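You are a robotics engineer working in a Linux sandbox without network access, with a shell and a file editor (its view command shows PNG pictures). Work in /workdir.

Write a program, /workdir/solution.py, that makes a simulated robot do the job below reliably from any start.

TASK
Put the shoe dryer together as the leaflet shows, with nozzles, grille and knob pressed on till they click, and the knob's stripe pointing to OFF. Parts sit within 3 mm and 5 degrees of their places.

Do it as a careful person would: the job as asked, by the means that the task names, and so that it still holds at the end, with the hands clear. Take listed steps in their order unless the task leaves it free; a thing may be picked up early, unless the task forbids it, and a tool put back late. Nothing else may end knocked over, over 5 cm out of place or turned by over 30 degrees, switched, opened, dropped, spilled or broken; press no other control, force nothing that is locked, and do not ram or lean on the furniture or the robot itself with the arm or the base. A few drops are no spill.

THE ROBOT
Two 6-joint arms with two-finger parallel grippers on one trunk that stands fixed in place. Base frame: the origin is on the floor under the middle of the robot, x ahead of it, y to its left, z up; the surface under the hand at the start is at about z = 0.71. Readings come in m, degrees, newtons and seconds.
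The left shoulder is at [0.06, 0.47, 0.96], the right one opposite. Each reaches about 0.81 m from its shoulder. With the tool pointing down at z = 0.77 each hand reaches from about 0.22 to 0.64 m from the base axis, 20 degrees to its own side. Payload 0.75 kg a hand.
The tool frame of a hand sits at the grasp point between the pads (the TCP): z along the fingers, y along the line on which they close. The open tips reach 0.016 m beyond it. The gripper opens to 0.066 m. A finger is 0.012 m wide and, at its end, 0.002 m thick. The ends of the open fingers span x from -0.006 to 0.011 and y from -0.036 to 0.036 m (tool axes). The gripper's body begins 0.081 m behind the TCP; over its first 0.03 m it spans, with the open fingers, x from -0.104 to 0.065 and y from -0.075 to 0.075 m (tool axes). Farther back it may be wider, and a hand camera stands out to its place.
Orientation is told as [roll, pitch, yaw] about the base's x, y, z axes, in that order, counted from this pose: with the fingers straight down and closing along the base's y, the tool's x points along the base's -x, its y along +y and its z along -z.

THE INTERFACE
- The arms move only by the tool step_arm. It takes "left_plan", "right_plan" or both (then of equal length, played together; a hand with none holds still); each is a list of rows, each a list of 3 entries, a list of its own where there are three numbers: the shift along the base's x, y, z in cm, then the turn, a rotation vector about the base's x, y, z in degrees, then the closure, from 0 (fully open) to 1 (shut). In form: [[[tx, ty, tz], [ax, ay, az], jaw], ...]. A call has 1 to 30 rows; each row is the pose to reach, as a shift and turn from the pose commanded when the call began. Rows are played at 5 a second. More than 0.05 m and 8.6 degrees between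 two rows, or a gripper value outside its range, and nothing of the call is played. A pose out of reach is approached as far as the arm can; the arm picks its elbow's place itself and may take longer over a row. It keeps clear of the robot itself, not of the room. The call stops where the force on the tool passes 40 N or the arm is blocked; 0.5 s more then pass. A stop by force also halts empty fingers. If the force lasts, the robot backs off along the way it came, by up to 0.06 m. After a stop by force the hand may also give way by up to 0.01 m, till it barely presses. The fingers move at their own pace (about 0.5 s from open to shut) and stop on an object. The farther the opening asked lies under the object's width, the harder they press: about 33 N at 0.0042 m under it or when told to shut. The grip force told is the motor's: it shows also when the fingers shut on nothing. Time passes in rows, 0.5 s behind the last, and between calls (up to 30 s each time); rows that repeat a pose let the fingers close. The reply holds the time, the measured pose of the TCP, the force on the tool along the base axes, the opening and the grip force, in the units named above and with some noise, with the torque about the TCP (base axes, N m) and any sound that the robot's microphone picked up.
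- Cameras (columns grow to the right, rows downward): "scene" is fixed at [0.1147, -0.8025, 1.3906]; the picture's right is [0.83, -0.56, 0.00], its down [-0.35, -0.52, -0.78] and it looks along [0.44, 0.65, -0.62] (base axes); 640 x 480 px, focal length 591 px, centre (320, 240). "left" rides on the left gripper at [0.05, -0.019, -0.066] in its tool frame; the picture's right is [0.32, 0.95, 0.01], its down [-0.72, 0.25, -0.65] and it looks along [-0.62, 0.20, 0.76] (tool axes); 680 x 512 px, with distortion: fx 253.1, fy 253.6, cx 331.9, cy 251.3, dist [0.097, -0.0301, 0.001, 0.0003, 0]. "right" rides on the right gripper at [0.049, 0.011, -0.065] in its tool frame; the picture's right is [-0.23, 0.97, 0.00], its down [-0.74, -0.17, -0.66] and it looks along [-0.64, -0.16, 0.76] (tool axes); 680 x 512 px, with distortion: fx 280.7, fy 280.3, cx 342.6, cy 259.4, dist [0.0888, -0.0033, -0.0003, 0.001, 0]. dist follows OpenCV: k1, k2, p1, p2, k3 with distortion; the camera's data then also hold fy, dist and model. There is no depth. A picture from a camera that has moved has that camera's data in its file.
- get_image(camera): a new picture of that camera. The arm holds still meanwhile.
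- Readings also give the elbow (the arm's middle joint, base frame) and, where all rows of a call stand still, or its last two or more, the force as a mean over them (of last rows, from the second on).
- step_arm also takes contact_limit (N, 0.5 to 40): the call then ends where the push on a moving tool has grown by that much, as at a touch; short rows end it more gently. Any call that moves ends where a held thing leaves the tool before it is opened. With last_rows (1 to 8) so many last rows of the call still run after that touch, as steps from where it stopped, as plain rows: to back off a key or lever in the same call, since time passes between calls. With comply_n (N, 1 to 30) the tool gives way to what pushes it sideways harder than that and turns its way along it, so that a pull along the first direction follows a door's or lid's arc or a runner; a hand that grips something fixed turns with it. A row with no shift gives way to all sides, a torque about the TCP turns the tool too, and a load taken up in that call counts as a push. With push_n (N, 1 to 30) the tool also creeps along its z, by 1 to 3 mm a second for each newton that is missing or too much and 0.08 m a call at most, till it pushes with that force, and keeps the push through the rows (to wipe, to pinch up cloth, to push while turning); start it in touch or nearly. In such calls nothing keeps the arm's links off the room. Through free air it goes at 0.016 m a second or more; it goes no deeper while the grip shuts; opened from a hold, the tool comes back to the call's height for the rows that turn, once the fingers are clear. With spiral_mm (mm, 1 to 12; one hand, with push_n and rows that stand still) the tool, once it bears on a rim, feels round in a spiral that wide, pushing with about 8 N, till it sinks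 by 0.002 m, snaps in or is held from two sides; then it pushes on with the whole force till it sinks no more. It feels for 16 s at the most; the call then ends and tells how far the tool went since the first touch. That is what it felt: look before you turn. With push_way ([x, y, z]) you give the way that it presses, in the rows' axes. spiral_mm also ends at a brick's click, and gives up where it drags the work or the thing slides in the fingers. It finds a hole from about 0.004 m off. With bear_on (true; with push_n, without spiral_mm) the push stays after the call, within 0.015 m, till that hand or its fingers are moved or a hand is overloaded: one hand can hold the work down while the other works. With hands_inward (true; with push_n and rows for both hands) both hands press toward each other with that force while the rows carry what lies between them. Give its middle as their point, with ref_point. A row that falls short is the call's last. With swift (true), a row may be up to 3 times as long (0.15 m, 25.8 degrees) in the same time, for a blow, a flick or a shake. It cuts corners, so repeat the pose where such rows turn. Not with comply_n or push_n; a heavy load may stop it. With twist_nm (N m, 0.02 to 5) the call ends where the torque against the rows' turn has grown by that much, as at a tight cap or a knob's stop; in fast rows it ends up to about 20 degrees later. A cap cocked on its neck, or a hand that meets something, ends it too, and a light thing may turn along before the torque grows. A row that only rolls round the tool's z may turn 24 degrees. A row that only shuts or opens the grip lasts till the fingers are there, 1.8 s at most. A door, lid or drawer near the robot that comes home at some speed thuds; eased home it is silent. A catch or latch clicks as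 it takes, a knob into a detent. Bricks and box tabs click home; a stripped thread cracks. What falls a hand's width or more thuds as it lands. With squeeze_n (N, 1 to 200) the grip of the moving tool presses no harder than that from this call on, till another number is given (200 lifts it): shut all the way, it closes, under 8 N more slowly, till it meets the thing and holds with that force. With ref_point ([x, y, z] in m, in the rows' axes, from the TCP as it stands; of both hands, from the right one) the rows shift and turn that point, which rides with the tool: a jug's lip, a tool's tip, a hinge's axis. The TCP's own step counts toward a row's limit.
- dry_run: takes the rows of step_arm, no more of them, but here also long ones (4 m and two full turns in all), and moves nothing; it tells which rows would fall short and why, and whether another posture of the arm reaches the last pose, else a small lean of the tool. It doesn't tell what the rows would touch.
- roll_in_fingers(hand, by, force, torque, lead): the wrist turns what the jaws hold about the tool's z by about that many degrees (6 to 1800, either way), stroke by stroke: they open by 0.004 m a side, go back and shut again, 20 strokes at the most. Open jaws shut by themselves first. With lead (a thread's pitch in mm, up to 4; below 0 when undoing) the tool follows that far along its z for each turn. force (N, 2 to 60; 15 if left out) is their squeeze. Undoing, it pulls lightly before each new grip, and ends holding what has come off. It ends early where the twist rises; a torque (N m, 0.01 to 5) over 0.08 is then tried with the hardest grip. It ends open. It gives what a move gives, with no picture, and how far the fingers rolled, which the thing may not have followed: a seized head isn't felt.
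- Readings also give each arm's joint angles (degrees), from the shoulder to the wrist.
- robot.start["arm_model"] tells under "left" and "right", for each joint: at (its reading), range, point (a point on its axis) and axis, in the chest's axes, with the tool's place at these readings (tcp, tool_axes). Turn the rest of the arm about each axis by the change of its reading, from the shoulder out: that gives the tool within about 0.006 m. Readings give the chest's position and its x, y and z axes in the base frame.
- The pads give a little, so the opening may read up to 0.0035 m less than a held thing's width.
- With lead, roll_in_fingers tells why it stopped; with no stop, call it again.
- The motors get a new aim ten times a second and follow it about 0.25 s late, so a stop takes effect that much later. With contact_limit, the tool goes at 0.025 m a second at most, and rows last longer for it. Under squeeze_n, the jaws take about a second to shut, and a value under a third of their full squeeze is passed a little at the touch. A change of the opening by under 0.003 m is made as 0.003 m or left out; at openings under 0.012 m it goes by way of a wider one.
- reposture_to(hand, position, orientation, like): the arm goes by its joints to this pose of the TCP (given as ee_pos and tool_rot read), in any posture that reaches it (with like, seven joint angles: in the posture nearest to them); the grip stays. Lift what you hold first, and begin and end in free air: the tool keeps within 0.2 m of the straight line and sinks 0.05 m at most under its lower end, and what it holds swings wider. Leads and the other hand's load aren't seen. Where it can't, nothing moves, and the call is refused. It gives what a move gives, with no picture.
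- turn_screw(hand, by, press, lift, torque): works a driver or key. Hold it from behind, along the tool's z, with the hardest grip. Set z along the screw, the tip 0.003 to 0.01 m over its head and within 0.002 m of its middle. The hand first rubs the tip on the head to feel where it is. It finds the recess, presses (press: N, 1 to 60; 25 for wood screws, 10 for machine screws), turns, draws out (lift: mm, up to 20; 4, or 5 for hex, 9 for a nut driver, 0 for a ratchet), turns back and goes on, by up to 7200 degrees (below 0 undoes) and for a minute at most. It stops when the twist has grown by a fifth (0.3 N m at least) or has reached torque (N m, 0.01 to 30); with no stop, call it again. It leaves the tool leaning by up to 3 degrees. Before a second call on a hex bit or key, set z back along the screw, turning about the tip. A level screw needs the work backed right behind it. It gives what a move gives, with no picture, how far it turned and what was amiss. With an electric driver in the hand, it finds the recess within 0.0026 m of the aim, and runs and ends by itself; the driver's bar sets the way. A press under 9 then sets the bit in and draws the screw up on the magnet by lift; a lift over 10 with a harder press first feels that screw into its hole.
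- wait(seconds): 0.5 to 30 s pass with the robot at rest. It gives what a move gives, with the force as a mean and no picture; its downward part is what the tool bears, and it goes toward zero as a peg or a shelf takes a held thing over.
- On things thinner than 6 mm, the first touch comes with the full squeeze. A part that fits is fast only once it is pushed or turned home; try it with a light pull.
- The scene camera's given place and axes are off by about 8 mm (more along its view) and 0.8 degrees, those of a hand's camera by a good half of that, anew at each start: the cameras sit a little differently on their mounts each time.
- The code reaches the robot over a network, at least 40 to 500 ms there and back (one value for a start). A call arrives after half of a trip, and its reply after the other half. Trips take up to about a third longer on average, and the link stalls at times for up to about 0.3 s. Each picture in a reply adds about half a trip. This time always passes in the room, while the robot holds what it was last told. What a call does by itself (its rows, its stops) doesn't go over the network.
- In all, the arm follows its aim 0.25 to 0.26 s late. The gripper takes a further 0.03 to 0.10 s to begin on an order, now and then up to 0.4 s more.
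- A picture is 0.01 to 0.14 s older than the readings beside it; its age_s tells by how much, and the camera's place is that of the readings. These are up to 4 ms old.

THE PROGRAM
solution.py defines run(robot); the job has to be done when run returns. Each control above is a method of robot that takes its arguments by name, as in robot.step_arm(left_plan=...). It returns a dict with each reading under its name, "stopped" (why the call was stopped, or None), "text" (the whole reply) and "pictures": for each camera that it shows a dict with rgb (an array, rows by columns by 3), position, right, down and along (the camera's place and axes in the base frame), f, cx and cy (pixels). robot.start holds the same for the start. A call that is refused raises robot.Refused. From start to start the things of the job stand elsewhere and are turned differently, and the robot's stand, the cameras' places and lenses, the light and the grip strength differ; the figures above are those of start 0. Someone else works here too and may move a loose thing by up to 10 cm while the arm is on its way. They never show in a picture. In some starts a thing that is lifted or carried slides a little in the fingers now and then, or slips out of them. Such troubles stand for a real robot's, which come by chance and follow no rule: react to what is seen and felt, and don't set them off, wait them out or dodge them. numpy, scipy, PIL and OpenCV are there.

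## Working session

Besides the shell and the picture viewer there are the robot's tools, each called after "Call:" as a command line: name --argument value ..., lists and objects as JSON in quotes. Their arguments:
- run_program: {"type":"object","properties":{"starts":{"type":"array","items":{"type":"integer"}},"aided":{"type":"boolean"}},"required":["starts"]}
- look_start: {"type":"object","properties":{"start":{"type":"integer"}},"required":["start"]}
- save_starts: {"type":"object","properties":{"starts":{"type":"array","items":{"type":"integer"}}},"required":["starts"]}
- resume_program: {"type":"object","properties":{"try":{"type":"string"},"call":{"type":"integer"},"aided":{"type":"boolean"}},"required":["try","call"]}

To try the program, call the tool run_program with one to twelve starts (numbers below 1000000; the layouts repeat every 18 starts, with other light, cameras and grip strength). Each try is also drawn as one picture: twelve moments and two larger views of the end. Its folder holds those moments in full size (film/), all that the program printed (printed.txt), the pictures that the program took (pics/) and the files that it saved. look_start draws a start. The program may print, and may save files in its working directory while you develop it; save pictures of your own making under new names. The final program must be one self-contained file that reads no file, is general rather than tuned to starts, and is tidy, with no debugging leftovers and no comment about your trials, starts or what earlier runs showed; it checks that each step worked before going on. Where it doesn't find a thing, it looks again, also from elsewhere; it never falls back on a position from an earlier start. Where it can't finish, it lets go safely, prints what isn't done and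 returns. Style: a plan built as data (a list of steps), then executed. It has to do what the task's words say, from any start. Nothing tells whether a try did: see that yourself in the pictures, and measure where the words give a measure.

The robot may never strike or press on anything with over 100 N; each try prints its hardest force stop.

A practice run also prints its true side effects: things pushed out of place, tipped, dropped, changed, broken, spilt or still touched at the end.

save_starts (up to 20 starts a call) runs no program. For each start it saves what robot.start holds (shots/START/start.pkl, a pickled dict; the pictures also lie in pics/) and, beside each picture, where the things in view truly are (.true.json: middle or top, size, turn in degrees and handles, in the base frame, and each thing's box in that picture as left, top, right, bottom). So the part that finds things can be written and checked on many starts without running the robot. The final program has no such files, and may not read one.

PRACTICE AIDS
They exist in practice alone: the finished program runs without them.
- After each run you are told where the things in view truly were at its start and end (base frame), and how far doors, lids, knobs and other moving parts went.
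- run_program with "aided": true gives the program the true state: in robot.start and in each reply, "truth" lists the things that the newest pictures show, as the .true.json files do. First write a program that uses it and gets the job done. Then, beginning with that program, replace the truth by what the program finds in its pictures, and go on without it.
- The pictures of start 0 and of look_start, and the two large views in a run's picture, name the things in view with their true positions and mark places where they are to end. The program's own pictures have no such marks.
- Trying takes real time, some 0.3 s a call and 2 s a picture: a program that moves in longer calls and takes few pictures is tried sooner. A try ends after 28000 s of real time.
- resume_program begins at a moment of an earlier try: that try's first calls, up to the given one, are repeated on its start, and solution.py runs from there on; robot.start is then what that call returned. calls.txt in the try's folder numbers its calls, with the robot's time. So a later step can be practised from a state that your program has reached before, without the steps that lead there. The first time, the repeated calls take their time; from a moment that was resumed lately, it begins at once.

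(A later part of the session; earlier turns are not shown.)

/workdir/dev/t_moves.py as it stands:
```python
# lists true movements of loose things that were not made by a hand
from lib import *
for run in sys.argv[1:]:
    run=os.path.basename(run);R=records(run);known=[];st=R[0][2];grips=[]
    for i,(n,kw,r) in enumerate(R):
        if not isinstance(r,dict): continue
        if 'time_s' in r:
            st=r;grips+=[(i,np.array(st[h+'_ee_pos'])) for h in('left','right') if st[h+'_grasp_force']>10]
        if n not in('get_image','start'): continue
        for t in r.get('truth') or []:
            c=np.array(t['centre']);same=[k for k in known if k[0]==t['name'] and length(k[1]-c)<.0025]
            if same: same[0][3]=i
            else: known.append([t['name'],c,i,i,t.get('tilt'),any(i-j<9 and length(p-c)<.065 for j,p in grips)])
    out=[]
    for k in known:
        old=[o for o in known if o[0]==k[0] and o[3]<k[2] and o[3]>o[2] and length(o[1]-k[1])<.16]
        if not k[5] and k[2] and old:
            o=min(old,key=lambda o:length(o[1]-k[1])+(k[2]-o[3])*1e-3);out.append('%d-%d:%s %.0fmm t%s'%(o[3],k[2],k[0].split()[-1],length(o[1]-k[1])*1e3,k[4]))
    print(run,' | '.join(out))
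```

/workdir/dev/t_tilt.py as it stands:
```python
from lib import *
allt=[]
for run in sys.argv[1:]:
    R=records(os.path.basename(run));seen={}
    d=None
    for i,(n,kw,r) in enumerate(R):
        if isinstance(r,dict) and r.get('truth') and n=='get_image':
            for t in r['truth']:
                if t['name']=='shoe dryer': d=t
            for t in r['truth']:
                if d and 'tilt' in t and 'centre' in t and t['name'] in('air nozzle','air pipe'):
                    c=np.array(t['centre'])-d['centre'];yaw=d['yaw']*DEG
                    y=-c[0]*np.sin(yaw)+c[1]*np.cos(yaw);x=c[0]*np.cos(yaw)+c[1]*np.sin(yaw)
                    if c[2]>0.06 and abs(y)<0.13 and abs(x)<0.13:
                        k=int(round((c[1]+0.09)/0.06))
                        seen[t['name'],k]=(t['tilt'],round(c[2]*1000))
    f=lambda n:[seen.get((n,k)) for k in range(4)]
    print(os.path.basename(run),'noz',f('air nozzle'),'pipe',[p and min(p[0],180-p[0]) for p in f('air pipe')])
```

Call:
run_program --starts '[76,81,88,89,90,91,92,93,94,95,96,97]' --aided true

```text
start 76: the program ran to its end; ended at 2384 s after 1020 calls; force stops 0; side effects: none; picture: runs/020_start76/film.png
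truly, at the start (base frame, m): shoe dryer middle [0.556, -0.096, 0.75], turned -84.0 degrees; drip cup middle [0.432, 0.281, 0.725], turned 179.0 degrees; air pipe middle [0.599, 0.275, 0.775], turned -97.0 degrees; drip cup middle [0.531, 0.125, 0.725], turned -84.0 degrees; air pipe middle [0.627, 0.14, 0.775], turned -151.0 degrees; drip cup middle [0.604, -0.329, 0.725], turned 8.0 degrees; air pipe middle [0.662, -0.321, 0.775], turned 32.0 degrees; drip cup middle [0.435, -0.265, 0.725], turned -121.0 degrees; air pipe middle [0.652, -0.435, 0.775], turned 86.0 degrees; air filter middle [0.419, 0.193, 0.725], turned -130.0 degrees; scent cartridge middle [0.443, -0.35, 0.735], turned 51.0 degrees; air nozzle middle [0.317, 0.315, 0.726], turned -171.0 degrees; air nozzle middle [0.563, 0.335, 0.726], turned 87.0 degrees; air nozzle middle [0.597, -0.424, 0.734], turned -50.0 degrees; air nozzle middle [0.529, -0.434, 0.739], turned 8.0 degrees; filter grille middle [0.396, 0.11, 0.727], turned -84.0 degrees
truly, at the end (base frame, m): shoe dryer middle [0.556, -0.095, 0.75], turned -84.0 degrees; drip cup middle [0.585, 0.001, 0.773], turned -139.0 degrees; air pipe middle [0.599, -0.121, 0.824], turned 163.0 degrees; drip cup middle [0.606, -0.182, 0.773], turned -152.0 degrees; air pipe middle [0.586, 0.0, 0.824], turned 162.0 degrees; drip cup middle [0.6, -0.121, 0.773], turned 5.0 degrees; air pipe middle [0.592, -0.06, 0.824], turned 22.0 degrees; drip cup middle [0.593, -0.061, 0.773], turned -23.0 degrees; air pipe middle [0.606, -0.183, 0.824], turned 106.0 degrees; air filter middle [0.509, -0.026, 0.774], turned 96.0 degrees; scent cartridge middle [0.517, -0.1, 0.784], turned -83.0 degrees; air nozzle middle [0.586, 0.0, 0.893], turned 178.0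 degrees; air nozzle middle [0.599, -0.121, 0.893], turned 170.0 degrees; air nozzle middle [0.592, -0.061, 0.893], turned 148.0 degrees; air nozzle middle [0.606, -0.183, 0.893], turned 86.0 degrees; filter grille middle [0.509, -0.026, 0.776], turned 170.0 degrees
Setback: the fingers did not get round the nozzle
Setback: the fingers did not get round the nozzle
Setback: stopped in row 4 (left hand): the held thing left the tool; the commanded pose is now the measured one
Setback: the fingers did not get round the nozzle
Setback: the nozzle does not sit right
Setback: stopped in row 4 (right hand): the held thing left the tool; the commanded pose is now the measured one
The shoe dryer is assembled.
cpu 197 s, calls 1020

start 81: the program ran to its end; ended at 1971 s after 788 calls; force stops 0; side effects: none; picture: runs/020_start81/film.png
truly, at the start (base frame, m): shoe dryer middle [0.47, 0.063, 0.761], turned -84.0 degrees; drip cup middle [0.4, 0.447, 0.735], turned 19.0 degrees; air pipe middle [0.492, 0.4, 0.785], turned -32.0 degrees; drip cup middle [0.446, 0.29, 0.735], turned -84.0 degrees; air pipe middle [0.51, 0.315, 0.785], turned -80.0 degrees; drip cup middle [0.477, -0.15, 0.735], turned 117.0 degrees; air pipe middle [0.565, -0.125, 0.785], turned 30.0 degrees; drip cup middle [0.534, -0.229, 0.735], turned 65.0 degrees; air pipe middle [0.594, -0.212, 0.785], turned 155.0 degrees; air filter middle [0.315, 0.339, 0.736], turned 156.0 degrees; scent cartridge middle [0.387, -0.263, 0.746], turned -102.0 degrees; air nozzle middle [0.262, 0.451, 0.74], turned 129.0 degrees; air nozzle middle [0.377, 0.283, 0.75], turned -84.0 degrees; air nozzle middle [0.387, -0.13, 0.745], turned 103.0 degrees; air nozzle middle [0.44, -0.236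, 0.75], turned 57.0 degrees; filter grille middle [0.314, 0.277, 0.738], turned -84.0 degrees
truly, at the end (base frame, m): shoe dryer middle [0.52, 0.073, 0.761], turned -88.0 degrees; drip cup middle [0.557, 0.165, 0.785], turned 55.0 degrees; air pipe middle [0.555, 0.165, 0.834], turned -55.0 degrees; drip cup middle [0.559, 0.105, 0.785], turned -163.0 degrees; air pipe middle [0.558, 0.105, 0.834], turned -64.0 degrees; drip cup middle [0.56, 0.045, 0.785], turned 158.0 degrees; air pipe middle [0.562, -0.016, 0.834], turned 0.0 degrees; drip cup middle [0.563, -0.015, 0.785], turned 50.0 degrees; air pipe middle [0.56, 0.045, 0.834], turned 124.0 degrees; air filter middle [0.478, 0.145, 0.785], turned 123.0 degrees; scent cartridge middle [0.48, 0.072, 0.796], turned -88.0 degrees; air nozzle middle [0.558, 0.105, 0.902], turned -172.0 degrees; air nozzle middle [0.556, 0.165, 0.902], turned -11.0 degrees; air nozzle middle [0.56, 0.045, 0.902], turned -98.0 degrees; air nozzle middle [0.562, -0.016, 0.902], turned -33.0 degrees; filter grille middle [0.478, 0.145, 0.787], turned -163.0 degrees
Setback: the cartridge can't be set down as it is held
The shoe dryer is assembled.
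cpu 131 s, calls 788

start 88: the program ran to its end; ended at 1476 s after 701 calls; force stops 0; side effects: none; picture: runs/020_start88/film.png
truly, at the start (base frame, m): shoe dryer middle [0.504, -0.163, 0.753], turned -84.0 degrees; drip cup middle [0.453, 0.259, 0.725], turned 12.0 degrees; air pipe middle [0.562, 0.169, 0.777], turned 116.0 degrees; drip cup middle [0.482, 0.058, 0.729], turned -84.0 degrees; air pipe middle [0.579, 0.072, 0.777], turned -167.0 degrees; drip cup middle [0.377, -0.493, 0.729], turned -35.0 degrees; air pipe middle [0.613, -0.367, 0.777], turned -145.0 degrees; drip cup middle [0.528, -0.546, 0.729], turned 136.0 degrees; air pipe middle [0.628, -0.526, 0.777], turned 63.0 degrees; air filter middle [0.325, 0.231, 0.727], turned -21.0 degrees; scent cartridge middle [0.378, -0.379, 0.739], turned 82.0 degrees; air nozzle middle [0.366, 0.119, 0.738], turned -13.0 degrees; air nozzle middle [0.406, 0.05, 0.743], turned -84.0 degrees; air nozzle middle [0.528, -0.388, 0.738], turned 99.0 degrees; air nozzle middle [0.449, -0.312, 0.731], turned 146.0 degrees; filter grille middle [0.336, 0.043, 0.731], turned -84.0 degrees
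truly, at the end (base frame, m): shoe dryer middle [0.504, -0.164, 0.753], turned -84.0 degrees; drip cup middle [0.533, -0.072, 0.776], turned -138.0 degrees; air pipe middle [0.533, -0.072, 0.825], turned 16.0 degrees; drip cup middle [0.538, -0.13, 0.776], turned -81.0 degrees; air pipe middle [0.552, -0.248, 0.825], turned 138.0 degrees; drip cup middle [0.551, -0.247, 0.776], turned 128.0 degrees; air pipe middle [0.546, -0.189, 0.825], turned -128.0 degrees; drip cup middle [0.545, -0.189, 0.776], turned -106.0 degrees; air pipe middle [0.539, -0.13, 0.825], turned 96.0 degrees; air filter middle [0.458, -0.096, 0.777], turned 153.0 degrees; scent cartridge middle [0.466, -0.168, 0.787], turned 97.0 degrees; air nozzle middle [0.533, -0.072, 0.892], turned 104.0 degrees; air nozzle middle [0.539, -0.13, 0.892], turned -51.0 degrees; air nozzle middle [0.546, -0.189, 0.892], turned 160.0 degrees; air nozzle middle [0.552, -0.248, 0.892], turned -179.0 degrees; filter grille middle [0.458, -0.097, 0.779], turned -99.0 degrees
The shoe dryer is assembled.
cpu 123 s, calls 701

start 89: the program ran to its end; ended at 1571 s after 697 calls; force stops 0; side effects: none; picture: runs/020_start89/film.png
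truly, at the start (base frame, m): shoe dryer middle [0.466, -0.021, 0.752], turned -83.0 degrees; drip cup middle [0.268, 0.383, 0.723], turned 5.0 degrees; air pipe middle [0.512, 0.305, 0.776], turned 141.0 degrees; drip cup middle [0.44, 0.203, 0.727], turned -83.0 degrees; air pipe middle [0.513, 0.211, 0.776], turned 162.0 degrees; drip cup middle [0.515, -0.267, 0.727], turned 106.0 degrees; air pipe middle [0.628, -0.255, 0.776], turned -80.0 degrees; drip cup middle [0.488, -0.358, 0.727], turned 65.0 degrees; air pipe middle [0.581, -0.379, 0.776], turned 47.0 degrees; air filter middle [0.44, 0.35, 0.728], turned 46.0 degrees; scent cartridge middle [0.384, -0.192, 0.738], turned -157.0 degrees; air nozzle middle [0.336, 0.36, 0.737], turned -149.0 degrees; air nozzle middle [0.366, 0.194, 0.741], turned -83.0 degrees; air nozzle middle [0.351, -0.353, 0.737], turned -37.0 degrees; air nozzle middle [0.504, -0.195, 0.737], turned -133.0 degrees; filter grille middle [0.298, 0.186, 0.729], turned -83.0 degrees
truly, at the end (base frame, m): shoe dryer middle [0.466, -0.021, 0.752], turned -83.0 degrees; drip cup middle [0.5, 0.014, 0.775], turned 147.0 degrees; air pipe middle [0.494, 0.072, 0.824], turned 121.0 degrees; drip cup middle [0.494, 0.072, 0.775], turned -91.0 degrees; air pipe middle [0.501, 0.013, 0.824], turned 120.0 degrees; drip cup middle [0.514, -0.105, 0.775], turned 121.0 degrees; air pipe middle [0.508, -0.046, 0.824], turned -58.0 degrees; drip cup middle [0.507, -0.046, 0.775], turned 44.0 degrees; air pipe middle [0.515, -0.105, 0.824], turned 83.0 degrees; air filter middle [0.419, 0.046, 0.776], turned 158.0 degrees; scent cartridge middle [0.427, -0.026, 0.786], turned 97.0 degrees; air nozzle middle [0.494, 0.072, 0.892], turned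 90.0 degrees; air nozzle middle [0.501, 0.013, 0.892], turned 121.0 degrees; air nozzle middle [0.508, -0.046, 0.892], turned 167.0 degrees; air nozzle middle [0.515, -0.105, 0.892], turned -89.0 degrees; filter grille middle [0.419, 0.046, 0.778], turned -59.0 degrees
Setback: the nozzle is no longer where it was
The shoe dryer is assembled.
cpu 139 s, calls 697

start 90: the program ran to its end; ended at 1586 s after 754 calls; force stops 0; side effects: none; picture: runs/020_start90/film.png
truly, at the start (base frame, m): shoe dryer middle [0.504, -0.095, 0.751], turned -97.0 degrees; drip cup middle [0.449, 0.268, 0.726], turned -179.0 degrees; air pipe middle [0.61, 0.242, 0.775], turned 161.0 degrees; drip cup middle [0.53, 0.129, 0.726], turned -97.0 degrees; air pipe middle [0.608, 0.137, 0.775], turned -27.0 degrees; drip cup middle [0.386, -0.298, 0.726], turned 83.0 degrees; air pipe middle [0.529, -0.303, 0.775], turned 141.0 degrees; drip cup middle [0.421, -0.433, 0.726], turned -29.0 degrees; air pipe middle [0.501, -0.446, 0.775], turned -88.0 degrees; air filter middle [0.5, 0.382, 0.719], turned 154.0 degrees; scent cartridge middle [0.325, -0.299, 0.737], turned -166.0 degrees; air nozzle middle [0.366, 0.3, 0.728], turned 84.0 degrees; air nozzle middle [0.462, 0.137, 0.74], turned -97.0 degrees; air nozzle middle [0.37, -0.401, 0.736], turned -171.0 degrees; air nozzle middle [0.303, -0.389, 0.736], turned 25.0 degrees; filter grille middle [0.4, 0.145, 0.729], turned -97.0 degrees
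truly, at the end (base frame, m): shoe dryer middle [0.504, -0.095, 0.751], turned -97.0 degrees; drip cup middle [0.552, -0.012, 0.773], turned 99.0 degrees; air pipe middle [0.545, -0.071, 0.822], turned 87.0 degrees; drip cup middle [0.545, -0.07, 0.773], turned -101.0 degrees; air pipe middle [0.552, -0.013, 0.822], turned -70.0 degrees; drip cup middle [0.532, -0.187, 0.773], turned 92.0 degrees; air pipe middle [0.538, -0.129, 0.822], turned 153.0 degrees; drip cup middle [0.539, -0.129, 0.773], turned 67.0 degrees; air pipe middle [0.532, -0.187, 0.822], turned -50.0 degrees; air filter middle [0.475, -0.02, 0.774], turned 51.0 degrees; scent cartridge middle [0.466, -0.091, 0.784], turned 83.0 degrees; air nozzle middle [0.545, -0.071, 0.889], turned 154.0 degrees; air nozzle middle [0.552, -0.013, 0.888], turned -33.0 degrees; air nozzle middle [0.532, -0.187, 0.888], turned -76.0 degrees; air nozzle middle [0.538, -0.129, 0.888], turned -178.0 degrees; filter grille middle [0.474, -0.02, 0.776], turned -174.0 degrees
truly, parts that move: right desk drawer slides from 0 (shut) to 260 (open) mm: 0 at the start, 0 to 0 on the way, 0 at the end
The shoe dryer is assembled.
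cpu 111 s, calls 754

start 91: the program ran to its end; ended at 1583 s after 671 calls; force stops 0; side effects: none; picture: runs/020_start91/film.png
truly, at the start (base frame, m): shoe dryer middle [0.47, 0.004, 0.746], turned -88.0 degrees; drip cup middle [0.46, 0.356, 0.722], turned -60.0 degrees; air pipe middle [0.534, 0.363, 0.77], turned -117.0 degrees; drip cup middle [0.462, 0.23, 0.722], turned -88.0 degrees; air pipe middle [0.526, 0.208, 0.77], turned 97.0 degrees; drip cup middle [0.491, -0.17, 0.722], turned -173.0 degrees; air pipe middle [0.543, -0.219, 0.77], turned 87.0 degrees; drip cup middle [0.448, -0.243, 0.722], turned 22.0 degrees; air pipe middle [0.58, -0.294, 0.77], turned -121.0 degrees; air filter middle [0.455, 0.415, 0.719], turned 34.0 degrees; scent cartridge middle [0.363, -0.29, 0.732], turned 120.0 degrees; air nozzle middle [0.327, 0.453, 0.723], turned -44.0 degrees; air nozzle middle [0.392, 0.228, 0.736], turned -88.0 degrees; air nozzle middle [0.342, -0.128, 0.723], turned -9.0 degrees; air nozzle middle [0.366, -0.353, 0.731], turned -146.0 degrees; filter grille middle [0.328, 0.225, 0.724], turned -88.0 degrees
truly, at the end (base frame, m): shoe dryer middle [0.471, 0.004, 0.746], turned -88.0 degrees; drip cup middle [0.505, 0.093, 0.769], turned -149.0 degrees; air pipe middle [0.506, 0.093, 0.817], turned -138.0 degrees; drip cup middle [0.507, 0.035, 0.769], turned -156.0 degrees; air pipe middle [0.507, 0.035, 0.817], turned 112.0 degrees; drip cup middle [0.512, -0.084, 0.769], turned -12.0 degrees; air pipe middle [0.511, -0.083, 0.817], turned 98.0 degrees; drip cup middle [0.509, -0.024, 0.769], turned -20.0 degrees; air pipe middle [0.509, -0.024, 0.817], turned -123.0 degrees; air filter middle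 [0.43, 0.074, 0.769], turned -75.0 degrees; scent cartridge middle [0.432, 0.002, 0.779], turned -88.0 degrees; air nozzle middle [0.506, 0.093, 0.883], turned 73.0 degrees; air nozzle middle [0.511, -0.083, 0.883], turned -111.0 degrees; air nozzle middle [0.509, -0.024, 0.883], turned -89.0 degrees; air nozzle middle [0.508, 0.035, 0.883], turned -138.0 degrees; filter grille middle [0.43, 0.073, 0.771], turned -99.0 degrees
The shoe dryer is assembled.
cpu 120 s, calls 671

start 92: the program ran to its end; ended at 1938 s after 713 calls; force stops 0; side effects: none; picture: runs/020_start92/film.png
truly, at the start (base frame, m): shoe dryer middle [0.515, -0.08, 0.753], turned -86.0 degrees; drip cup middle [0.468, 0.257, 0.729], turned -69.0 degrees; air pipe middle [0.567, 0.286, 0.776], turned 53.0 degrees; drip cup middle [0.499, 0.147, 0.729], turned -86.0 degrees; air pipe middle [0.583, 0.164, 0.776], turned 134.0 degrees; drip cup middle [0.463, -0.325, 0.729], turned -115.0 degrees; air pipe middle [0.608, -0.299, 0.776], turned -118.0 degrees; drip cup middle [0.337, -0.214, 0.721], turned -80.0 degrees; air pipe middle [0.638, -0.38, 0.776], turned 148.0 degrees; air filter middle [0.4, 0.218, 0.729], turned -166.0 degrees; scent cartridge middle [0.356, -0.37, 0.735], turned -164.0 degrees; air nozzle middle [0.405, 0.294, 0.738], turned -171.0 degrees; air nozzle middle [0.428, 0.142, 0.743], turned -86.0 degrees; air nozzle middle [0.479, -0.225, 0.73], turned -7.0 degrees; air nozzle middle [0.454, -0.419, 0.738], turned 0.0 degrees; filter grille middle [0.362, 0.137, 0.731], turned -86.0 degrees
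truly, at the end (base frame, m): shoe dryer middle [0.515, -0.08, 0.753], turned -86.0 degrees; drip cup middle [0.555, -0.105, 0.775], turned -92.0 degrees; air pipe middle [0.55, -0.049, 0.823], turned 100.0 degrees; drip cup middle [0.546, 0.009, 0.775], turned -158.0 degrees; air pipe middle [0.546, 0.009, 0.823], turned 143.0 degrees; drip cup middle [0.557, -0.164, 0.775], turned -138.0 degrees; air pipe middle [0.554, -0.106, 0.823], turned -102.0 degrees; drip cup middle [0.549, -0.048, 0.775], turned 175.0 degrees; air pipe middle [0.558, -0.163, 0.823], turned 169.0 degrees; air filter middle [0.473, -0.012, 0.776], turned 52.0 degrees; scent cartridge middle [0.477, -0.082, 0.785], turned 94.0 degrees; air nozzle middle [0.551, -0.049, 0.888], turned 124.0 degrees; air nozzle middle [0.546, 0.009, 0.888], turned -6.0 degrees; air nozzle middle [0.558, -0.163, 0.888], turned -96.0 degrees; air nozzle middle [0.554, -0.106, 0.888], turned -166.0 degrees; filter grille middle [0.473, -0.013, 0.778], turned -141.0 degrees
Setback: no drip cup within reach was found
The shoe dryer is assembled.
cpu 140 s, calls 713

start 93: the program ran to its end; ended at 1383 s after 609 calls; force stops 0; side effects: none; picture: runs/020_start93/film.png
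truly, at the start (base frame, m): shoe dryer middle [0.478, -0.035, 0.745], turned -89.0 degrees; drip cup middle [0.426, 0.271, 0.719], turned 23.0 degrees; air pipe middle [0.573, 0.303, 0.769], turned 153.0 degrees; drip cup middle [0.475, 0.188, 0.719], turned -89.0 degrees; air pipe middle [0.554, 0.2, 0.769], turned -129.0 degrees; drip cup middle [0.298, -0.208, 0.716], turned -164.0 degrees; air pipe middle [0.581, -0.265, 0.769], turned 89.0 degrees; drip cup middle [0.507, -0.345, 0.719], turned 64.0 degrees; air pipe middle [0.58, -0.376, 0.769], turned 164.0 degrees; air filter middle [0.332, 0.263, 0.719], turned -153.0 degrees; scent cartridge middle [0.277, -0.348, 0.71], turned 135.0 degrees; air nozzle middle [0.304, 0.334, 0.729], turned -153.0 degrees; air nozzle middle [0.401, 0.187, 0.734], turned -89.0 degrees; air nozzle middle [0.331, -0.293, 0.729], turned -5.0 degrees; air nozzle middle [0.408, -0.348, 0.729], turned -8.0 degrees; filter grille middle [0.334, 0.186, 0.721], turned -89.0 degrees
truly, at the end (base frame, m): shoe dryer middle [0.478, -0.034, 0.745], turned -89.0 degrees; drip cup middle [0.518, -0.004, 0.768], turned 60.0 degrees; air pipe middle [0.516, 0.058, 0.819], turned 111.0 degrees; drip cup middle [0.515, 0.058, 0.768], turned -164.0 degrees; air pipe middle [0.517, -0.003, 0.819], turned 175.0 degrees; drip cup middle [0.518, -0.065, 0.768], turned 75.0 degrees; air pipe middle [0.519, -0.125, 0.819], turned 106.0 degrees; drip cup middle [0.518, -0.125, 0.768], turned 91.0 degrees; air pipe middle [0.518, -0.064, 0.819], turned -167.0 degrees; air filter middle [0.438, 0.039, 0.769], turned 96.0 degrees; scent cartridge middle [0.439, -0.034, 0.779], turned 90.0 degrees; air nozzle middle [0.517, -0.003, 0.887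], turned 171.0 degrees; air nozzle middle [0.516, 0.058, 0.887], turned -25.0 degrees; air nozzle middle [0.519, -0.125, 0.887], turned 139.0 degrees; air nozzle middle [0.518, -0.064, 0.887], turned 174.0 degrees; filter grille middle [0.438, 0.039, 0.771], turned -154.0 degrees
The shoe dryer is assembled.
cpu 119 s, calls 609

start 94: the program ran to its end; ended at 1711 s after 738 calls; force stops 0; side effects: none; picture: runs/020_start94/film.png
truly, at the start (base frame, m): shoe dryer middle [0.557, -0.095, 0.75], turned -84.0 degrees; drip cup middle [0.432, 0.282, 0.725], turned 179.0 degrees; air pipe middle [0.599, 0.276, 0.775], turned -97.0 degrees; drip cup middle [0.531, 0.126, 0.725], turned -84.0 degrees; air pipe middle [0.627, 0.14, 0.775], turned -151.0 degrees; drip cup middle [0.604, -0.328, 0.725], turned 8.0 degrees; air pipe middle [0.662, -0.321, 0.775], turned 32.0 degrees; drip cup middle [0.435, -0.265, 0.725], turned -121.0 degrees; air pipe middle [0.652, -0.435, 0.775], turned 86.0 degrees; air filter middle [0.419, 0.193, 0.725], turned -130.0 degrees; scent cartridge middle [0.443, -0.35, 0.735], turned 51.0 degrees; air nozzle middle [0.317, 0.315, 0.726], turned -171.0 degrees; air nozzle middle [0.562, 0.335, 0.726], turned 87.0 degrees; air nozzle middle [0.597, -0.424, 0.734], turned -50.0 degrees; air nozzle middle [0.529, -0.434, 0.739], turned 8.0 degrees; filter grille middle [0.396, 0.11, 0.727], turned -84.0 degrees
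truly, at the end (base frame, m): shoe dryer middle [0.556, -0.095, 0.75], turned -83.0 degrees; drip cup middle [0.586, 0.0, 0.773], turned -133.0 degrees; air pipe middle [0.606, -0.182, 0.824], turned 163.0 degrees; drip cup middle [0.593, -0.06, 0.773], turned -142.0 degrees; air pipe middle [0.585, 0.0, 0.824], turned 161.0 degrees; drip cup middle [0.6, -0.12, 0.773], turned 96.0 degrees; air pipe middle [0.599, -0.122, 0.824], turned 37.0 degrees; drip cup middle [0.607, -0.182, 0.773], turned -37.0 degrees; air pipe middle [0.592, -0.06, 0.824], turned 76.0 degrees; air filter middle [0.509, -0.027, 0.774], turned -57.0 degrees; scent cartridge middle [0.517, -0.1, 0.785], turned -84.0 degrees; air nozzle middle [0.585, 0.0, 0.893], turned 119.0 degrees; air nozzle middle [0.599, -0.122, 0.893], turned -147.0 degrees; air nozzle middle [0.592, -0.06, 0.893], turned -177.0 degrees; air nozzle middle [0.606, -0.182, 0.893], turned -31.0 degrees; filter grille middle [0.509, -0.026, 0.776], turned 178.0 degrees
Setback: the fingers did not get round the nozzle
Setback: a pose was out of the left arm's reach
The shoe dryer is assembled.
cpu 140 s, calls 738

start 95: the program ran to its end; ended at 1523 s after 701 calls; force stops 0; side effects: none; picture: runs/020_start95/film.png
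truly, at the start (base frame, m): shoe dryer middle [0.497, -0.068, 0.757], turned -94.0 degrees; drip cup middle [0.396, 0.254, 0.733], turned -172.0 degrees; air pipe middle [0.618, 0.237, 0.782], turned -86.0 degrees; drip cup middle [0.514, 0.158, 0.733], turned -94.0 degrees; air pipe middle [0.591, 0.166, 0.782], turned 117.0 degrees; drip cup middle [0.287, -0.349, 0.733], turned 173.0 degrees; air pipe middle [0.545, -0.301, 0.782], turned -10.0 degrees; drip cup middle [0.416, -0.393, 0.733], turned 66.0 degrees; air pipe middle [0.532, -0.375, 0.782], turned -163.0 degrees; air filter middle [0.329, 0.327, 0.729], turned -167.0 degrees; scent cartridge middle [0.295, -0.219, 0.743], turned -101.0 degrees; air nozzle middle [0.431, 0.414, 0.734], turned -157.0 degrees; air nozzle middle [0.438, 0.164, 0.747], turned -94.0 degrees; air nozzle middle [0.443, -0.242, 0.742], turned -168.0 degrees; air nozzle middle [0.358, -0.354, 0.747], turned -96.0 degrees; filter grille middle [0.368, 0.169, 0.735], turned -94.0 degrees
truly, at the end (base frame, m): shoe dryer middle [0.497, -0.068, 0.757], turned -94.0 degrees; drip cup middle [0.541, 0.019, 0.78], turned -136.0 degrees; air pipe middle [0.542, 0.018, 0.829], turned -135.0 degrees; drip cup middle [0.533, -0.101, 0.78], turned -126.0 degrees; air pipe middle [0.537, -0.041, 0.829], turned 70.0 degrees; drip cup middle [0.529, -0.161, 0.78], turned 84.0 degrees; air pipe middle [0.533, -0.101, 0.829], turned 3.0 degrees; drip cup middle [0.538, -0.04, 0.78], turned 18.0 degrees; air pipe middle [0.529, -0.161, 0.829], turned -143.0 degrees; air filter middle [0.464, 0.007, 0.781], turned -53.0 degrees; scent cartridge middle [0.458, -0.066, 0.791], turned 86.0 degrees; air nozzle middle [0.537, -0.041,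 0.897], turned 155.0 degrees; air nozzle middle [0.542, 0.018, 0.897], turned -12.0 degrees; air nozzle middle [0.533, -0.101, 0.897], turned -171.0 degrees; air nozzle middle [0.529, -0.161, 0.897], turned 151.0 degrees; filter grille middle [0.463, 0.007, 0.783], turned -150.0 degrees
Setback: the drip cup is no longer where it was
The shoe dryer is assembled.
cpu 126 s, calls 701

start 96: the program ran to its end; ended at 1557 s after 770 calls; force stops 0; side effects: none; picture: runs/020_start96/film.png
truly, at the start (base frame, m): shoe dryer middle [0.459, -0.177, 0.75], turned -96.0 degrees; drip cup middle [0.478, 0.211, 0.724], turned -82.0 degrees; air pipe middle [0.555, 0.14, 0.774], turned 73.0 degrees; drip cup middle [0.48, 0.048, 0.724], turned -96.0 degrees; air pipe middle [0.558, 0.022, 0.774], turned -149.0 degrees; drip cup middle [0.271, -0.287, 0.716], turned -19.0 degrees; air pipe middle [0.508, -0.394, 0.774], turned -174.0 degrees; drip cup middle [0.46, -0.493, 0.724], turned -62.0 degrees; air pipe middle [0.525, -0.504, 0.774], turned 90.0 degrees; air filter middle [0.309, 0.197, 0.72], turned -56.0 degrees; scent cartridge middle [0.238, -0.413, 0.722], turned 7.0 degrees; air nozzle middle [0.344, 0.314, 0.726], turned -165.0 degrees; air nozzle middle [0.411, 0.055, 0.739], turned -96.0 degrees; air nozzle middle [0.392, -0.456, 0.734], turned -176.0 degrees; air nozzle middle [0.306, -0.459, 0.734], turned 157.0 degrees; filter grille middle [0.347, 0.061, 0.726], turned -96.0 degrees
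truly, at the end (base frame, m): shoe dryer middle [0.459, -0.177, 0.75], turned -96.0 degrees; drip cup middle [0.501, -0.151, 0.773], turned -74.0 degrees; air pipe middle [0.507, -0.089, 0.824], turned 106.0 degrees; drip cup middle [0.507, -0.089, 0.773], turned 122.0 degrees; air pipe middle [0.501, -0.151, 0.824], turned -123.0 degrees; drip cup middle [0.495, -0.211, 0.773], turned 7.0 degrees; air pipe middle [0.495, -0.212, 0.824], turned -147.0 degrees; drip cup middle [0.489, -0.273, 0.773], turned -143.0 degrees; air pipe middle [0.489, -0.273, 0.824], turned 114.0 degrees; air filter middle [0.427, -0.099, 0.774], turned 14.0 degrees; scent cartridge middle [0.42, -0.173, 0.784], turned 84.0 degrees; air nozzle middle [0.508, -0.089, 0.894], turned 115.0 degrees; air nozzle middle [0.501, -0.151, 0.894], turned -90.0 degrees; air nozzle middle [0.489, -0.273, 0.894], turned -73.0 degrees; air nozzle middle [0.495, -0.212, 0.894], turned -103.0 degrees; filter grille middle [0.427, -0.099, 0.776], turned -73.0 degrees
truly, parts that move: left desk drawer slides from 0 (shut) to 260 (open) mm: 0 at the start, 0 to 0 on the way, 0 at the end
The shoe dryer is assembled.
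cpu 120 s, calls 770

start 97: the program ran to its end; ended at 1285 s after 640 calls; force stops 0; side effects: none; picture: runs/020_start97/film.png
truly, at the start (base frame, m): shoe dryer middle [0.474, -0.06, 0.745], turned -87.0 degrees; drip cup middle [0.287, 0.388, 0.713], turned -64.0 degrees; air pipe middle [0.523, 0.272, 0.768], turned 29.0 degrees; drip cup middle [0.461, 0.166, 0.72], turned -87.0 degrees; air pipe middle [0.548, 0.181, 0.768], turned -166.0 degrees; drip cup middle [0.446, -0.231, 0.72], turned -173.0 degrees; air pipe middle [0.582, -0.269, 0.768], turned 44.0 degrees; drip cup middle [0.509, -0.376, 0.72], turned -80.0 degrees; air pipe middle [0.561, -0.41, 0.768], turned -33.0 degrees; air filter middle [0.407, 0.396, 0.713], turned -76.0 degrees; scent cartridge middle [0.44, -0.349, 0.731], turned 177.0 degrees; air nozzle middle [0.315, 0.235, 0.73], turned 74.0 degrees; air nozzle middle [0.392, 0.163, 0.734], turned -87.0 degrees; air nozzle middle [0.359, -0.267, 0.73], turned -86.0 degrees; air nozzle middle [0.301, -0.277, 0.722], turned 180.0 degrees; filter grille middle [0.329, 0.159, 0.723], turned -87.0 degrees
truly, at the end (base frame, m): shoe dryer middle [0.474, -0.06, 0.745], turned -87.0 degrees; drip cup middle [0.507, 0.029, 0.767], turned 115.0 degrees; air pipe middle [0.51, -0.029, 0.815], turned -37.0 degrees; drip cup middle [0.51, -0.028, 0.767], turned -180.0 degrees; air pipe middle [0.507, 0.029, 0.815], turned 176.0 degrees; drip cup middle [0.514, -0.086, 0.767], turned 133.0 degrees; air pipe middle [0.513, -0.087, 0.815], turned 64.0 degrees; drip cup middle [0.517, -0.144, 0.767], turned 112.0 degrees; air pipe middle [0.516, -0.145, 0.815], turned -5.0 degrees; air filter middle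 [0.433, 0.008, 0.768], turned -33.0 degrees; scent cartridge middle [0.437, -0.062, 0.778], turned -86.0 degrees; air nozzle middle [0.51, -0.029, 0.881], turned 103.0 degrees; air nozzle middle [0.507, 0.029, 0.881], turned -32.0 degrees; air nozzle middle [0.513, -0.087, 0.881], turned -177.0 degrees; air nozzle middle [0.516, -0.145, 0.881], turned -88.0 degrees; filter grille middle [0.433, 0.009, 0.77], turned -154.0 degrees
The shoe dryer is assembled.
cpu 124 s, calls 640
```

```bash
cd /workdir; cd dev; python t_moves.py ../runs/020_* 2>&1 | cut -c1-400; python t_tilt.py ../runs/020_*; cd ..; c=$(grep -m1 "==== nozzle" runs/020_start76/log.txt | cut -d' ' -f1); awk -v c=$c '$1>=c' runs/020_start76/log.txt | grep -vE "rated|review" | cut -c1-130 | head -150
```

```text
020_start76 85-88:nozzle 4mm t90 | 552-559:nozzle 4mm t90 | 664-677:nozzle 6mm t90 | 664-681:nozzle 11mm t91 | 786-802:nozzle 4mm t91
020_start81 71-73:dryer 51mm t0 | 580-596:nozzle 3mm t112
020_start88 207-210:nozzle 3mm t90
020_start89 82-85:nozzle 3mm t90 | 117-120:nozzle 3mm t90
020_start90 87-90:nozzle 3mm t90 | 158-198:knob 118mm t0
020_start91 82-85:nozzle 4mm t90
020_start92 204-207:nozzle 3mm t90
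020_start93 120-123:nozzle 4mm t91 | 316-319:nozzle 3mm t90
020_start94 85-88:nozzle 3mm t90 | 543-550:nozzle 3mm t90
020_start95 83-86:nozzle 3mm t90 | 251-253:cup 77mm t0
020_start96 376-379:nozzle 4mm t90 | 376-379:nozzle 3mm t90
020_start97 
020_start76 noz [(0, 143), (0, 143), (0, 143), (0, 143)] pipe [0, 0, 0, 0]
020_start81 noz [(0, 141), (0, 141), (0, 141), (0, 141)] pipe [0, 0, 0, 0]
020_start88 noz [(0, 139), (0, 139), (0, 139), (0, 139)] pipe [0, 0, 0, 0]
020_start89 noz [(0, 140), (0, 140), (2, 140), (0, 140)] pipe [0, 0, 0, 0]
020_start90 noz [(0, 137), (0, 137), (0, 138), (0, 137)] pipe [0, 0, 0, 0]
020_start91 noz [(0, 137), (0, 137), (1, 137), (0, 137)] pipe [0, 0, 0, 0]
020_start92 noz [(0, 135), (0, 135), (1, 135), (1, 135)] pipe [0, 0, 0, 0]
020_start93 noz [(0, 142), (0, 142), (0, 142), (0, 142)] pipe [0, 0, 0, 0]
020_start94 noz [(0, 143), (1, 143), (0, 143), (1, 143)] pipe [0, 0, 0, 0]
020_start95 noz [(0, 140), (0, 140), (0, 140), (0, 140)] pipe [0, 0, 0, 0]
020_start96 noz [(0, 144), (0, 144), (0, 144), (1, 144)] pipe [0, 0, 0, 0]
020_start97 noz [(0, 136), (0, 136), (0, 136), (0, 136)] pipe [0, 0, 0, 0]
543 dryer 0.15 0.74 805
543 RESULT pipe [0.35 0.09 0.32] 0.66 0.67 [0.17 0.06 0.51]
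543 ==== nozzle left lean 96.00 cost 5.69 relay
548 examined [ 0.24  0.05 -0.53] 0.45 89.34 0.61 198
550 seen [-0.23 -0.21  0.03] 0.10 0.62 135
552 seen [-0.14  0.12  0.11] 0.17 0.61 167
553 settle [ 5.54 -2.51 11.65] [ 0.09 -1.14 -0.30  0.06  0.20  0.09]
554 settle [ 6.96 -2.53 11.65] [ 0.10 -1.13 -0.26 -0.06 -0.25  0.34]
555 settle [ 7.14  0.11 11.56] [-0.17 -1.13 -0.26 -0.10 -0.13  0.01]
556 settle [ 7.14  0.54 11.56] [-0.19 -1.14 -0.26 -0.20 -0.10 -0.13]
557 settle [ 6.53 -1.39 10.95] [ 0.01 -1.09 -0.20 -0.11 -0.23  0.09]
558 settle [ 6.40 -1.72 10.96] [-0.01 -1.05 -0.28  0.07 -0.09 -0.14]
559 seen [-1.59 -2.47 -0.12] 3.24 0.69 162
559 SETBACK the fingers did not get round the nozzle
571 dryer 0.42 0.69 2301
571 ==== nozzle left lean 84.00 cost 6.75 relay
576 examined [ 0.47  0.35 -0.81] 0.23 89.30 0.61 202
578 seen [-0.12 -0.31  0.11] 0.87 0.62 129
580 seen [0.05 0.09 0.12] 0.09 0.58 161
581 settle [ 2.66 -0.49 11.66] [-0.03 -1.43  0.32  0.01  0.30  0.15]
582 settle [ 5.45 -1.13 11.74] [-0.03 -1.11 -0.36  0.00  0.34  0.46]
583 settle [ 6.15  1.11 11.23] [-0.19 -1.25 -0.00 -0.24 -0.15  0.36]
584 settle [ 6.15  1.02 11.33] [-0.17 -1.25 -0.02 -0.25 -0.12  0.28]
585 settle [ 5.93 -0.43 11.42] [-0.09 -1.24 -0.07 -0.04 -0.10  0.08]
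586 settle [ 5.80 -0.74 11.43] [-0.10 -1.17 -0.20  0.06  0.06 -0.06]
587 seen [-0.62 -1.46 -0.03] 1.43 0.58 173
587 SETBACK the fingers did not get round the nozzle
599 dryer 0.27 0.71 2296
599 ==== nozzle left lean 108.00 cost 7.42 relay
604 examined [0.19 0.01 0.38] 0.33 89.63 0.60 202
606 seen [-0.30  0.20 -0.01] 0.30 0.60 82
608 seen [ 0.19  0.22 -0.05] 0.36 0.61 103
609 settle [ 1.15 -0.87  4.04] [ 0.20 -0.45  0.04 -0.67  0.18  0.70]
610 settle [ 1.65 -1.08  3.94] [ 0.19 -0.37 -0.10 -0.59  0.21  0.51]
611 settle [ 1.92 -1.21  3.71] [ 0.05 -0.35 -0.12  0.04  0.03 -0.84]
612 settle [ 2.17 -1.13  4.05] [ 0.13 -0.38 -0.09 -0.45  0.03  0.25]
613 settle [ 2.04 -1.17  3.93] [ 0.09 -0.37 -0.11 -0.20  0.04 -0.30]
614 settle [ 1.80 -0.55  3.81] [-0.01 -0.37 -0.12  0.08  0.14 -0.18]
615 settle [ 1.81 -0.35  3.81] [-0.02 -0.38 -0.09 -0.02  0.12 -0.29]
616 settle [ 1.81 -0.35  3.81] [-0.02 -0.38 -0.09 -0.02  0.12 -0.29]
617 settle [ 1.81 -0.45  3.81] [-0.00 -0.38 -0.10 -0.02  0.13 -0.28]
618 settle [ 1.91 -0.55  3.81] [ 0.00 -0.36 -0.14 -0.01  0.15 -0.28]
619 SETBACK stopped in row 4 (left hand): the held thing left the tool; the commanded pose is now the measured one
633 dryer 0.45 0.70 2316
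633 ==== nozzle left lean 108.00 cost 7.76 relay
638 examined [ 0.78 -0.14 -0.10] 2.22 89.53 0.60 199
640 seen [-0.14  0.00  0.08] 0.05 0.61 132
642 seen [ 0.24 -0.04  0.10] 0.29 0.59 154
643 settle [ 1.34 -0.61  1.75] [ 0.07 -0.09 -0.19 -0.19  0.13  0.04]
644 settle [ 0.13  0.00 -0.37] [-0.08 -0.03  0.21  0.10 -0.45 -0.18]
645 seen [ 0.04 -0.03  0.01] 0.39 0.48 185
646 closed 36.00 37.56
648 inhand [-0.69  0.00 13.95] 0.54 0.53 0.24 [-0.03  0.19  0.07] 0.28 36.00 
650 inhand [-0.66  0.19 13.88] 0.66 0.68 0.66 [-0.07  0.02 -0.19] 0.28 36.00 
652 push 3 [ 0.25 -1.35 -1.01] [-6.3, 9.0, 5.1] 
653 push 0 [ 0.24 -1.40 -0.92] [1.6, -3.4, 0.6] 
655 ==== nozzle right lean 78.00 cost 1.79 seat
660 examined [ 2.83  2.47 -0.08] 0.90 89.27 0.61 179
660 replanned right 1.87 True
662 seen [-0.18  0.07 -0.03] 0.42 0.63 107
664 seen [0.22 0.05 0.04] 0.23 0.66 135
665 settle [ 2.84 -1.48 -2.61] [-0.39  1.22 -1.83  0.52  1.02 -0.43]
666 settle [ 3.83 -0.84 -0.64] [-0.26  1.12 -2.08  0.33  1.22 -0.28]
667 settle [ 4.47 -0.76 -0.05] [-0.24  1.08 -2.12  0.33  1.16 -0.25]
668 settle [ 4.57 -0.76  0.15] [-0.24  1.08 -2.17  0.32  1.20 -0.24]
669 settle [ 3.45 -0.64 -0.55] [-0.24  1.01 -1.86  0.35  1.09 -0.19]
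670 settle [ 2.57 -0.87 -0.88] [-0.23  0.78 -1.35  0.30  0.74 -0.23]
671 settle [ 2.67 -0.87 -0.87] [-0.23  0.80 -1.40  0.30  0.76 -0.22]
672 settle [ 4.22 -0.77  1.03] [-0.24  0.76 -1.70  0.34  0.90 -0.19]
673 settle [ 4.02 -0.77  0.83] [-0.24  0.73 -1.61  0.35  0.83 -0.20]
674 settle [ 5.14 -0.78  2.02] [-0.24  0.75 -1.91  0.32  0.98 -0.24]
675 settle [ 4.83 -0.13  1.87] [-0.23  0.79 -1.92  0.49  1.05 -0.09]
676 settle [ 6.97 -0.16  4.65] [-0.22  0.74 -2.43  0.43  1.33 -0.07]
677 seen [5.18 1.97 0.11] 1.19 0.66 180
677 SETBACK the fingers did not get round the nozzle
688 dryer 0.35 0.71 2319
688 ==== nozzle right lean 78.00 cost 1.98 seat
692 examined [4.22 3.65 0.00] 0.40 90.45 0.65 219
692 replanned right 2.07 True
694 seen [-0.02  0.36 -0.32] 0.28 0.59 110
696 seen [-0.14  0.07 -0.10] 0.26 0.57 146
697 settle [ 2.23 -1.58 -3.69] [ 0.05  0.84 -0.99 -0.69  0.10  0.75]
698 settle [ 4.53 -1.00 -2.17] [ 0.10  0.88 -1.39 -0.67  0.10  0.81]
699 settle [ 4.17 -0.84 -1.25] [ 0.04  0.63 -1.07 -0.43 -0.06  0.53]
700 settle [ 1.62 -0.95 -2.47] [ 0.06  0.39 -0.32 -0.45 -0.36  0.60]
701 settle [ 1.52 -0.94 -2.17] [ 0.06  0.34 -0.27 -0.45 -0.35  0.61]
702 seen [-0.14 -0.13  0.01] 0.24 0.52 160
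703 closed 35.70 37.56
705 inhand [4.20 0.00 7.68] 0.59 0.60 0.59 [-0.37  0.51  0.51] 0.07 35.70 
708 dryer 0.39 0.65 243
710 inhand [ 3.52 -0.08  7.24] 0.66 0.66 0.65 [0.30 0.02 0.55] 0.09 35.70 
711 settle [ 2.01 -0.09 -3.20] [-0.15  0.77 -0.48 -0.75  0.33  0.30]
712 settle [ 2.00  0.17 -2.11] [-0.14  0.65 -0.50 -0.65  0.27  0.29]
713 settle [ 2.00  0.17 -2.11] [-0.14  0.65 -0.50 -0.65  0.27  0.29]
714 settle [ 2.00  0.17 -2.11] [-0.14  0.65 -0.50 -0.65  0.27  0.29]
715 settle [ 2.23  0.30 -0.80] [-0.14  0.56 -0.54 -0.66  0.27  0.29]
716 dip 0 [3.28 0.84 0.58]
717 push 2 [ 3.58  1.30 13.98] [-5.2, -4.0, 6.8] 
718 push 6 [ 3.83  1.01 13.49] [-5.6, -6.5, 11.2] 
720 inhand [ 4.09 -0.06  7.49] 0.69 0.70 0.70 [-0.11 -0.08 -0.13] 0.69 35.70 
721 settle [ 2.11 -0.51 -6.71] [-0.23  1.03 -0.44 -0.85  0.18  0.56]
722 settle [ 2.00 -0.42 -5.22] [-0.21  0.85 -0.41 -0.73  0.11  0.35]
723 settle [ 2.04 -0.25 -4.91] [-0.20  0.86 -0.42 -0.82  0.19  0.59]
724 settle [ 2.17 -0.25 -4.09] [-0.21  0.81 -0.42 -0.88  0.23  0.60]
725 settle [ 2.16 -0.38 -4.11] [-0.19  0.83 -0.48 -0.74  0.30  0.48]
726 dip 0.40 [ 4.07 -0.25 -3.90]
727 push 2 [4.22 0.67 8.92] [-3.8, -4.0, 6.9] 
728 push 4 [4.28 1.03 8.06] [-4.5, -4.6, 9.1] 
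729 push 9 [3.98 1.33 5.49] [-1.3, 0.5, 10.7] 
730 push 14 [3.88 1.23 4.18] [-3.6, -2.3, 17.4] 
731 push 18 [3.69 1.46 3.39] [-3.6, -5.2, 20.1] 
732 push 3 [4.23 1.85 3.60] [-5.5, -4.1, 7.8] 
733 push 22 [ 3.02  1.69 -0.61] [-3.2, -2.9, 25.4] snap
734 push 0 [ 3.14  1.24 -0.02] [0.6, 3.2, -0.1] snap
742 dryer 0.38 0.66 1145
742 RESULT nozzle [ 0.81 -0.14  0.37] 0.50 0.52 [0.87 0.08 1.16]
742 ==== nozzle left lean 60.00 cost 1.66 seat
748 examined [-0.03 -0.06 -0.16] 0.96 89.15 0.75 161
750 seen [0.39 0.42 0.20] 1.04 0.66 112
752 seen [-0.37 -0.46  0.12] 0.10 0.59 134
753 settle [ 1.05 -0.98  0.34] [ 0.05  0.04 -0.15 -0.18  0.12 -0.01]
754 settle [ 0.80 -0.99  0.11] [-0.03  0.01 -0.16 -0.01 -0.05 -0.37]
755 seen [-0.44  0.01 -0.07] 0.09 0.33 139
756 closed 36.00 37.56
758 inhand [6.02 0.00 8.47] 0.34 0.35 0.16 [0.12 0.04 0.31] 0.08 36.00 
761 dryer 0.62 0.72 241
763 inhand [5.76 0.07 8.26] 0.43 0.43 0.46 [0.21 0.02 0.10] 0.03 36.00 
764 settle [0.35 0.42 0.12] [-0.04  0.05 -0.20  0.41  0.16 -0.54]
765 dip 0 [ 0.50  0.24 -2.55]
766 push 2 [0.51 0.25 8.66] [-2.2, 4.0, 5.7] 
767 push 4 [0.14 0.54 7.43] [-2.2, 3.2, 7.2] 
768 push 9 [-0.19  0.26  4.10] [-1.0, 1.1, 13.4] 
769 push 14 [-0.05  0.48 -0.17] [0.9, -0.4, 15.4] snap
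770 push 0 [-0.17  0.61 -0.24] [0.5, -1.2, 0.5] snap
776 dryer 0.61 0.73 977
776 RESULT nozzle [0.30 0.44 0.09] 0.55 0.56 [0.21 0.10 0.38]
776 ==== nozzle right lean 48.00 cost 1.16 seat
782 examined [5.16 1.07 0.05] 0.43 90.29 0.72 180
782 replanned right 1.16 True
784 seen [ 0.02  0.09 -0.09] 0.12 0.76 108
786 seen [-0.02 -0.07  0.02] 0.05 0.69 136
787 settle [ 3.96  0.26 -2.09] [-0.36  0.64 -0.50  1.09  0.02 -1.24]
788 settle [ 3.55  0.49 -0.23] [-0.35  0.38 -0.29  1.28  0.08 -1.55]
789 settle [ 3.13 -0.35 -0.92] [-0.33  0.33 -0.17  0.97 -0.02 -1.10]
790 settle [ 2.99 -0.67 -1.25] [-0.34  0.36 -0.21  0.75  0.04 -0.99]
791 settle [ 3.40 -0.36 -0.72] [-0.35  0.34 -0.27  0.79  0.05 -1.09]
792 settle [4.63 0.25 0.01] [-0.34  0.28 -0.22  1.21 -0.24 -1.29]
793 settle [ 2.94 -1.38 -0.97] [-0.40  0.27 -0.16  0.49  0.14 -0.86]
794 settle [ 4.46 -0.96 -0.33] [-0.40  0.16  0.08  1.28 -0.35 -1.40]
795 settle [ 3.70 -0.85  0.91] [-0.44  0.10 -0.09  0.84  0.15 -1.17]
```

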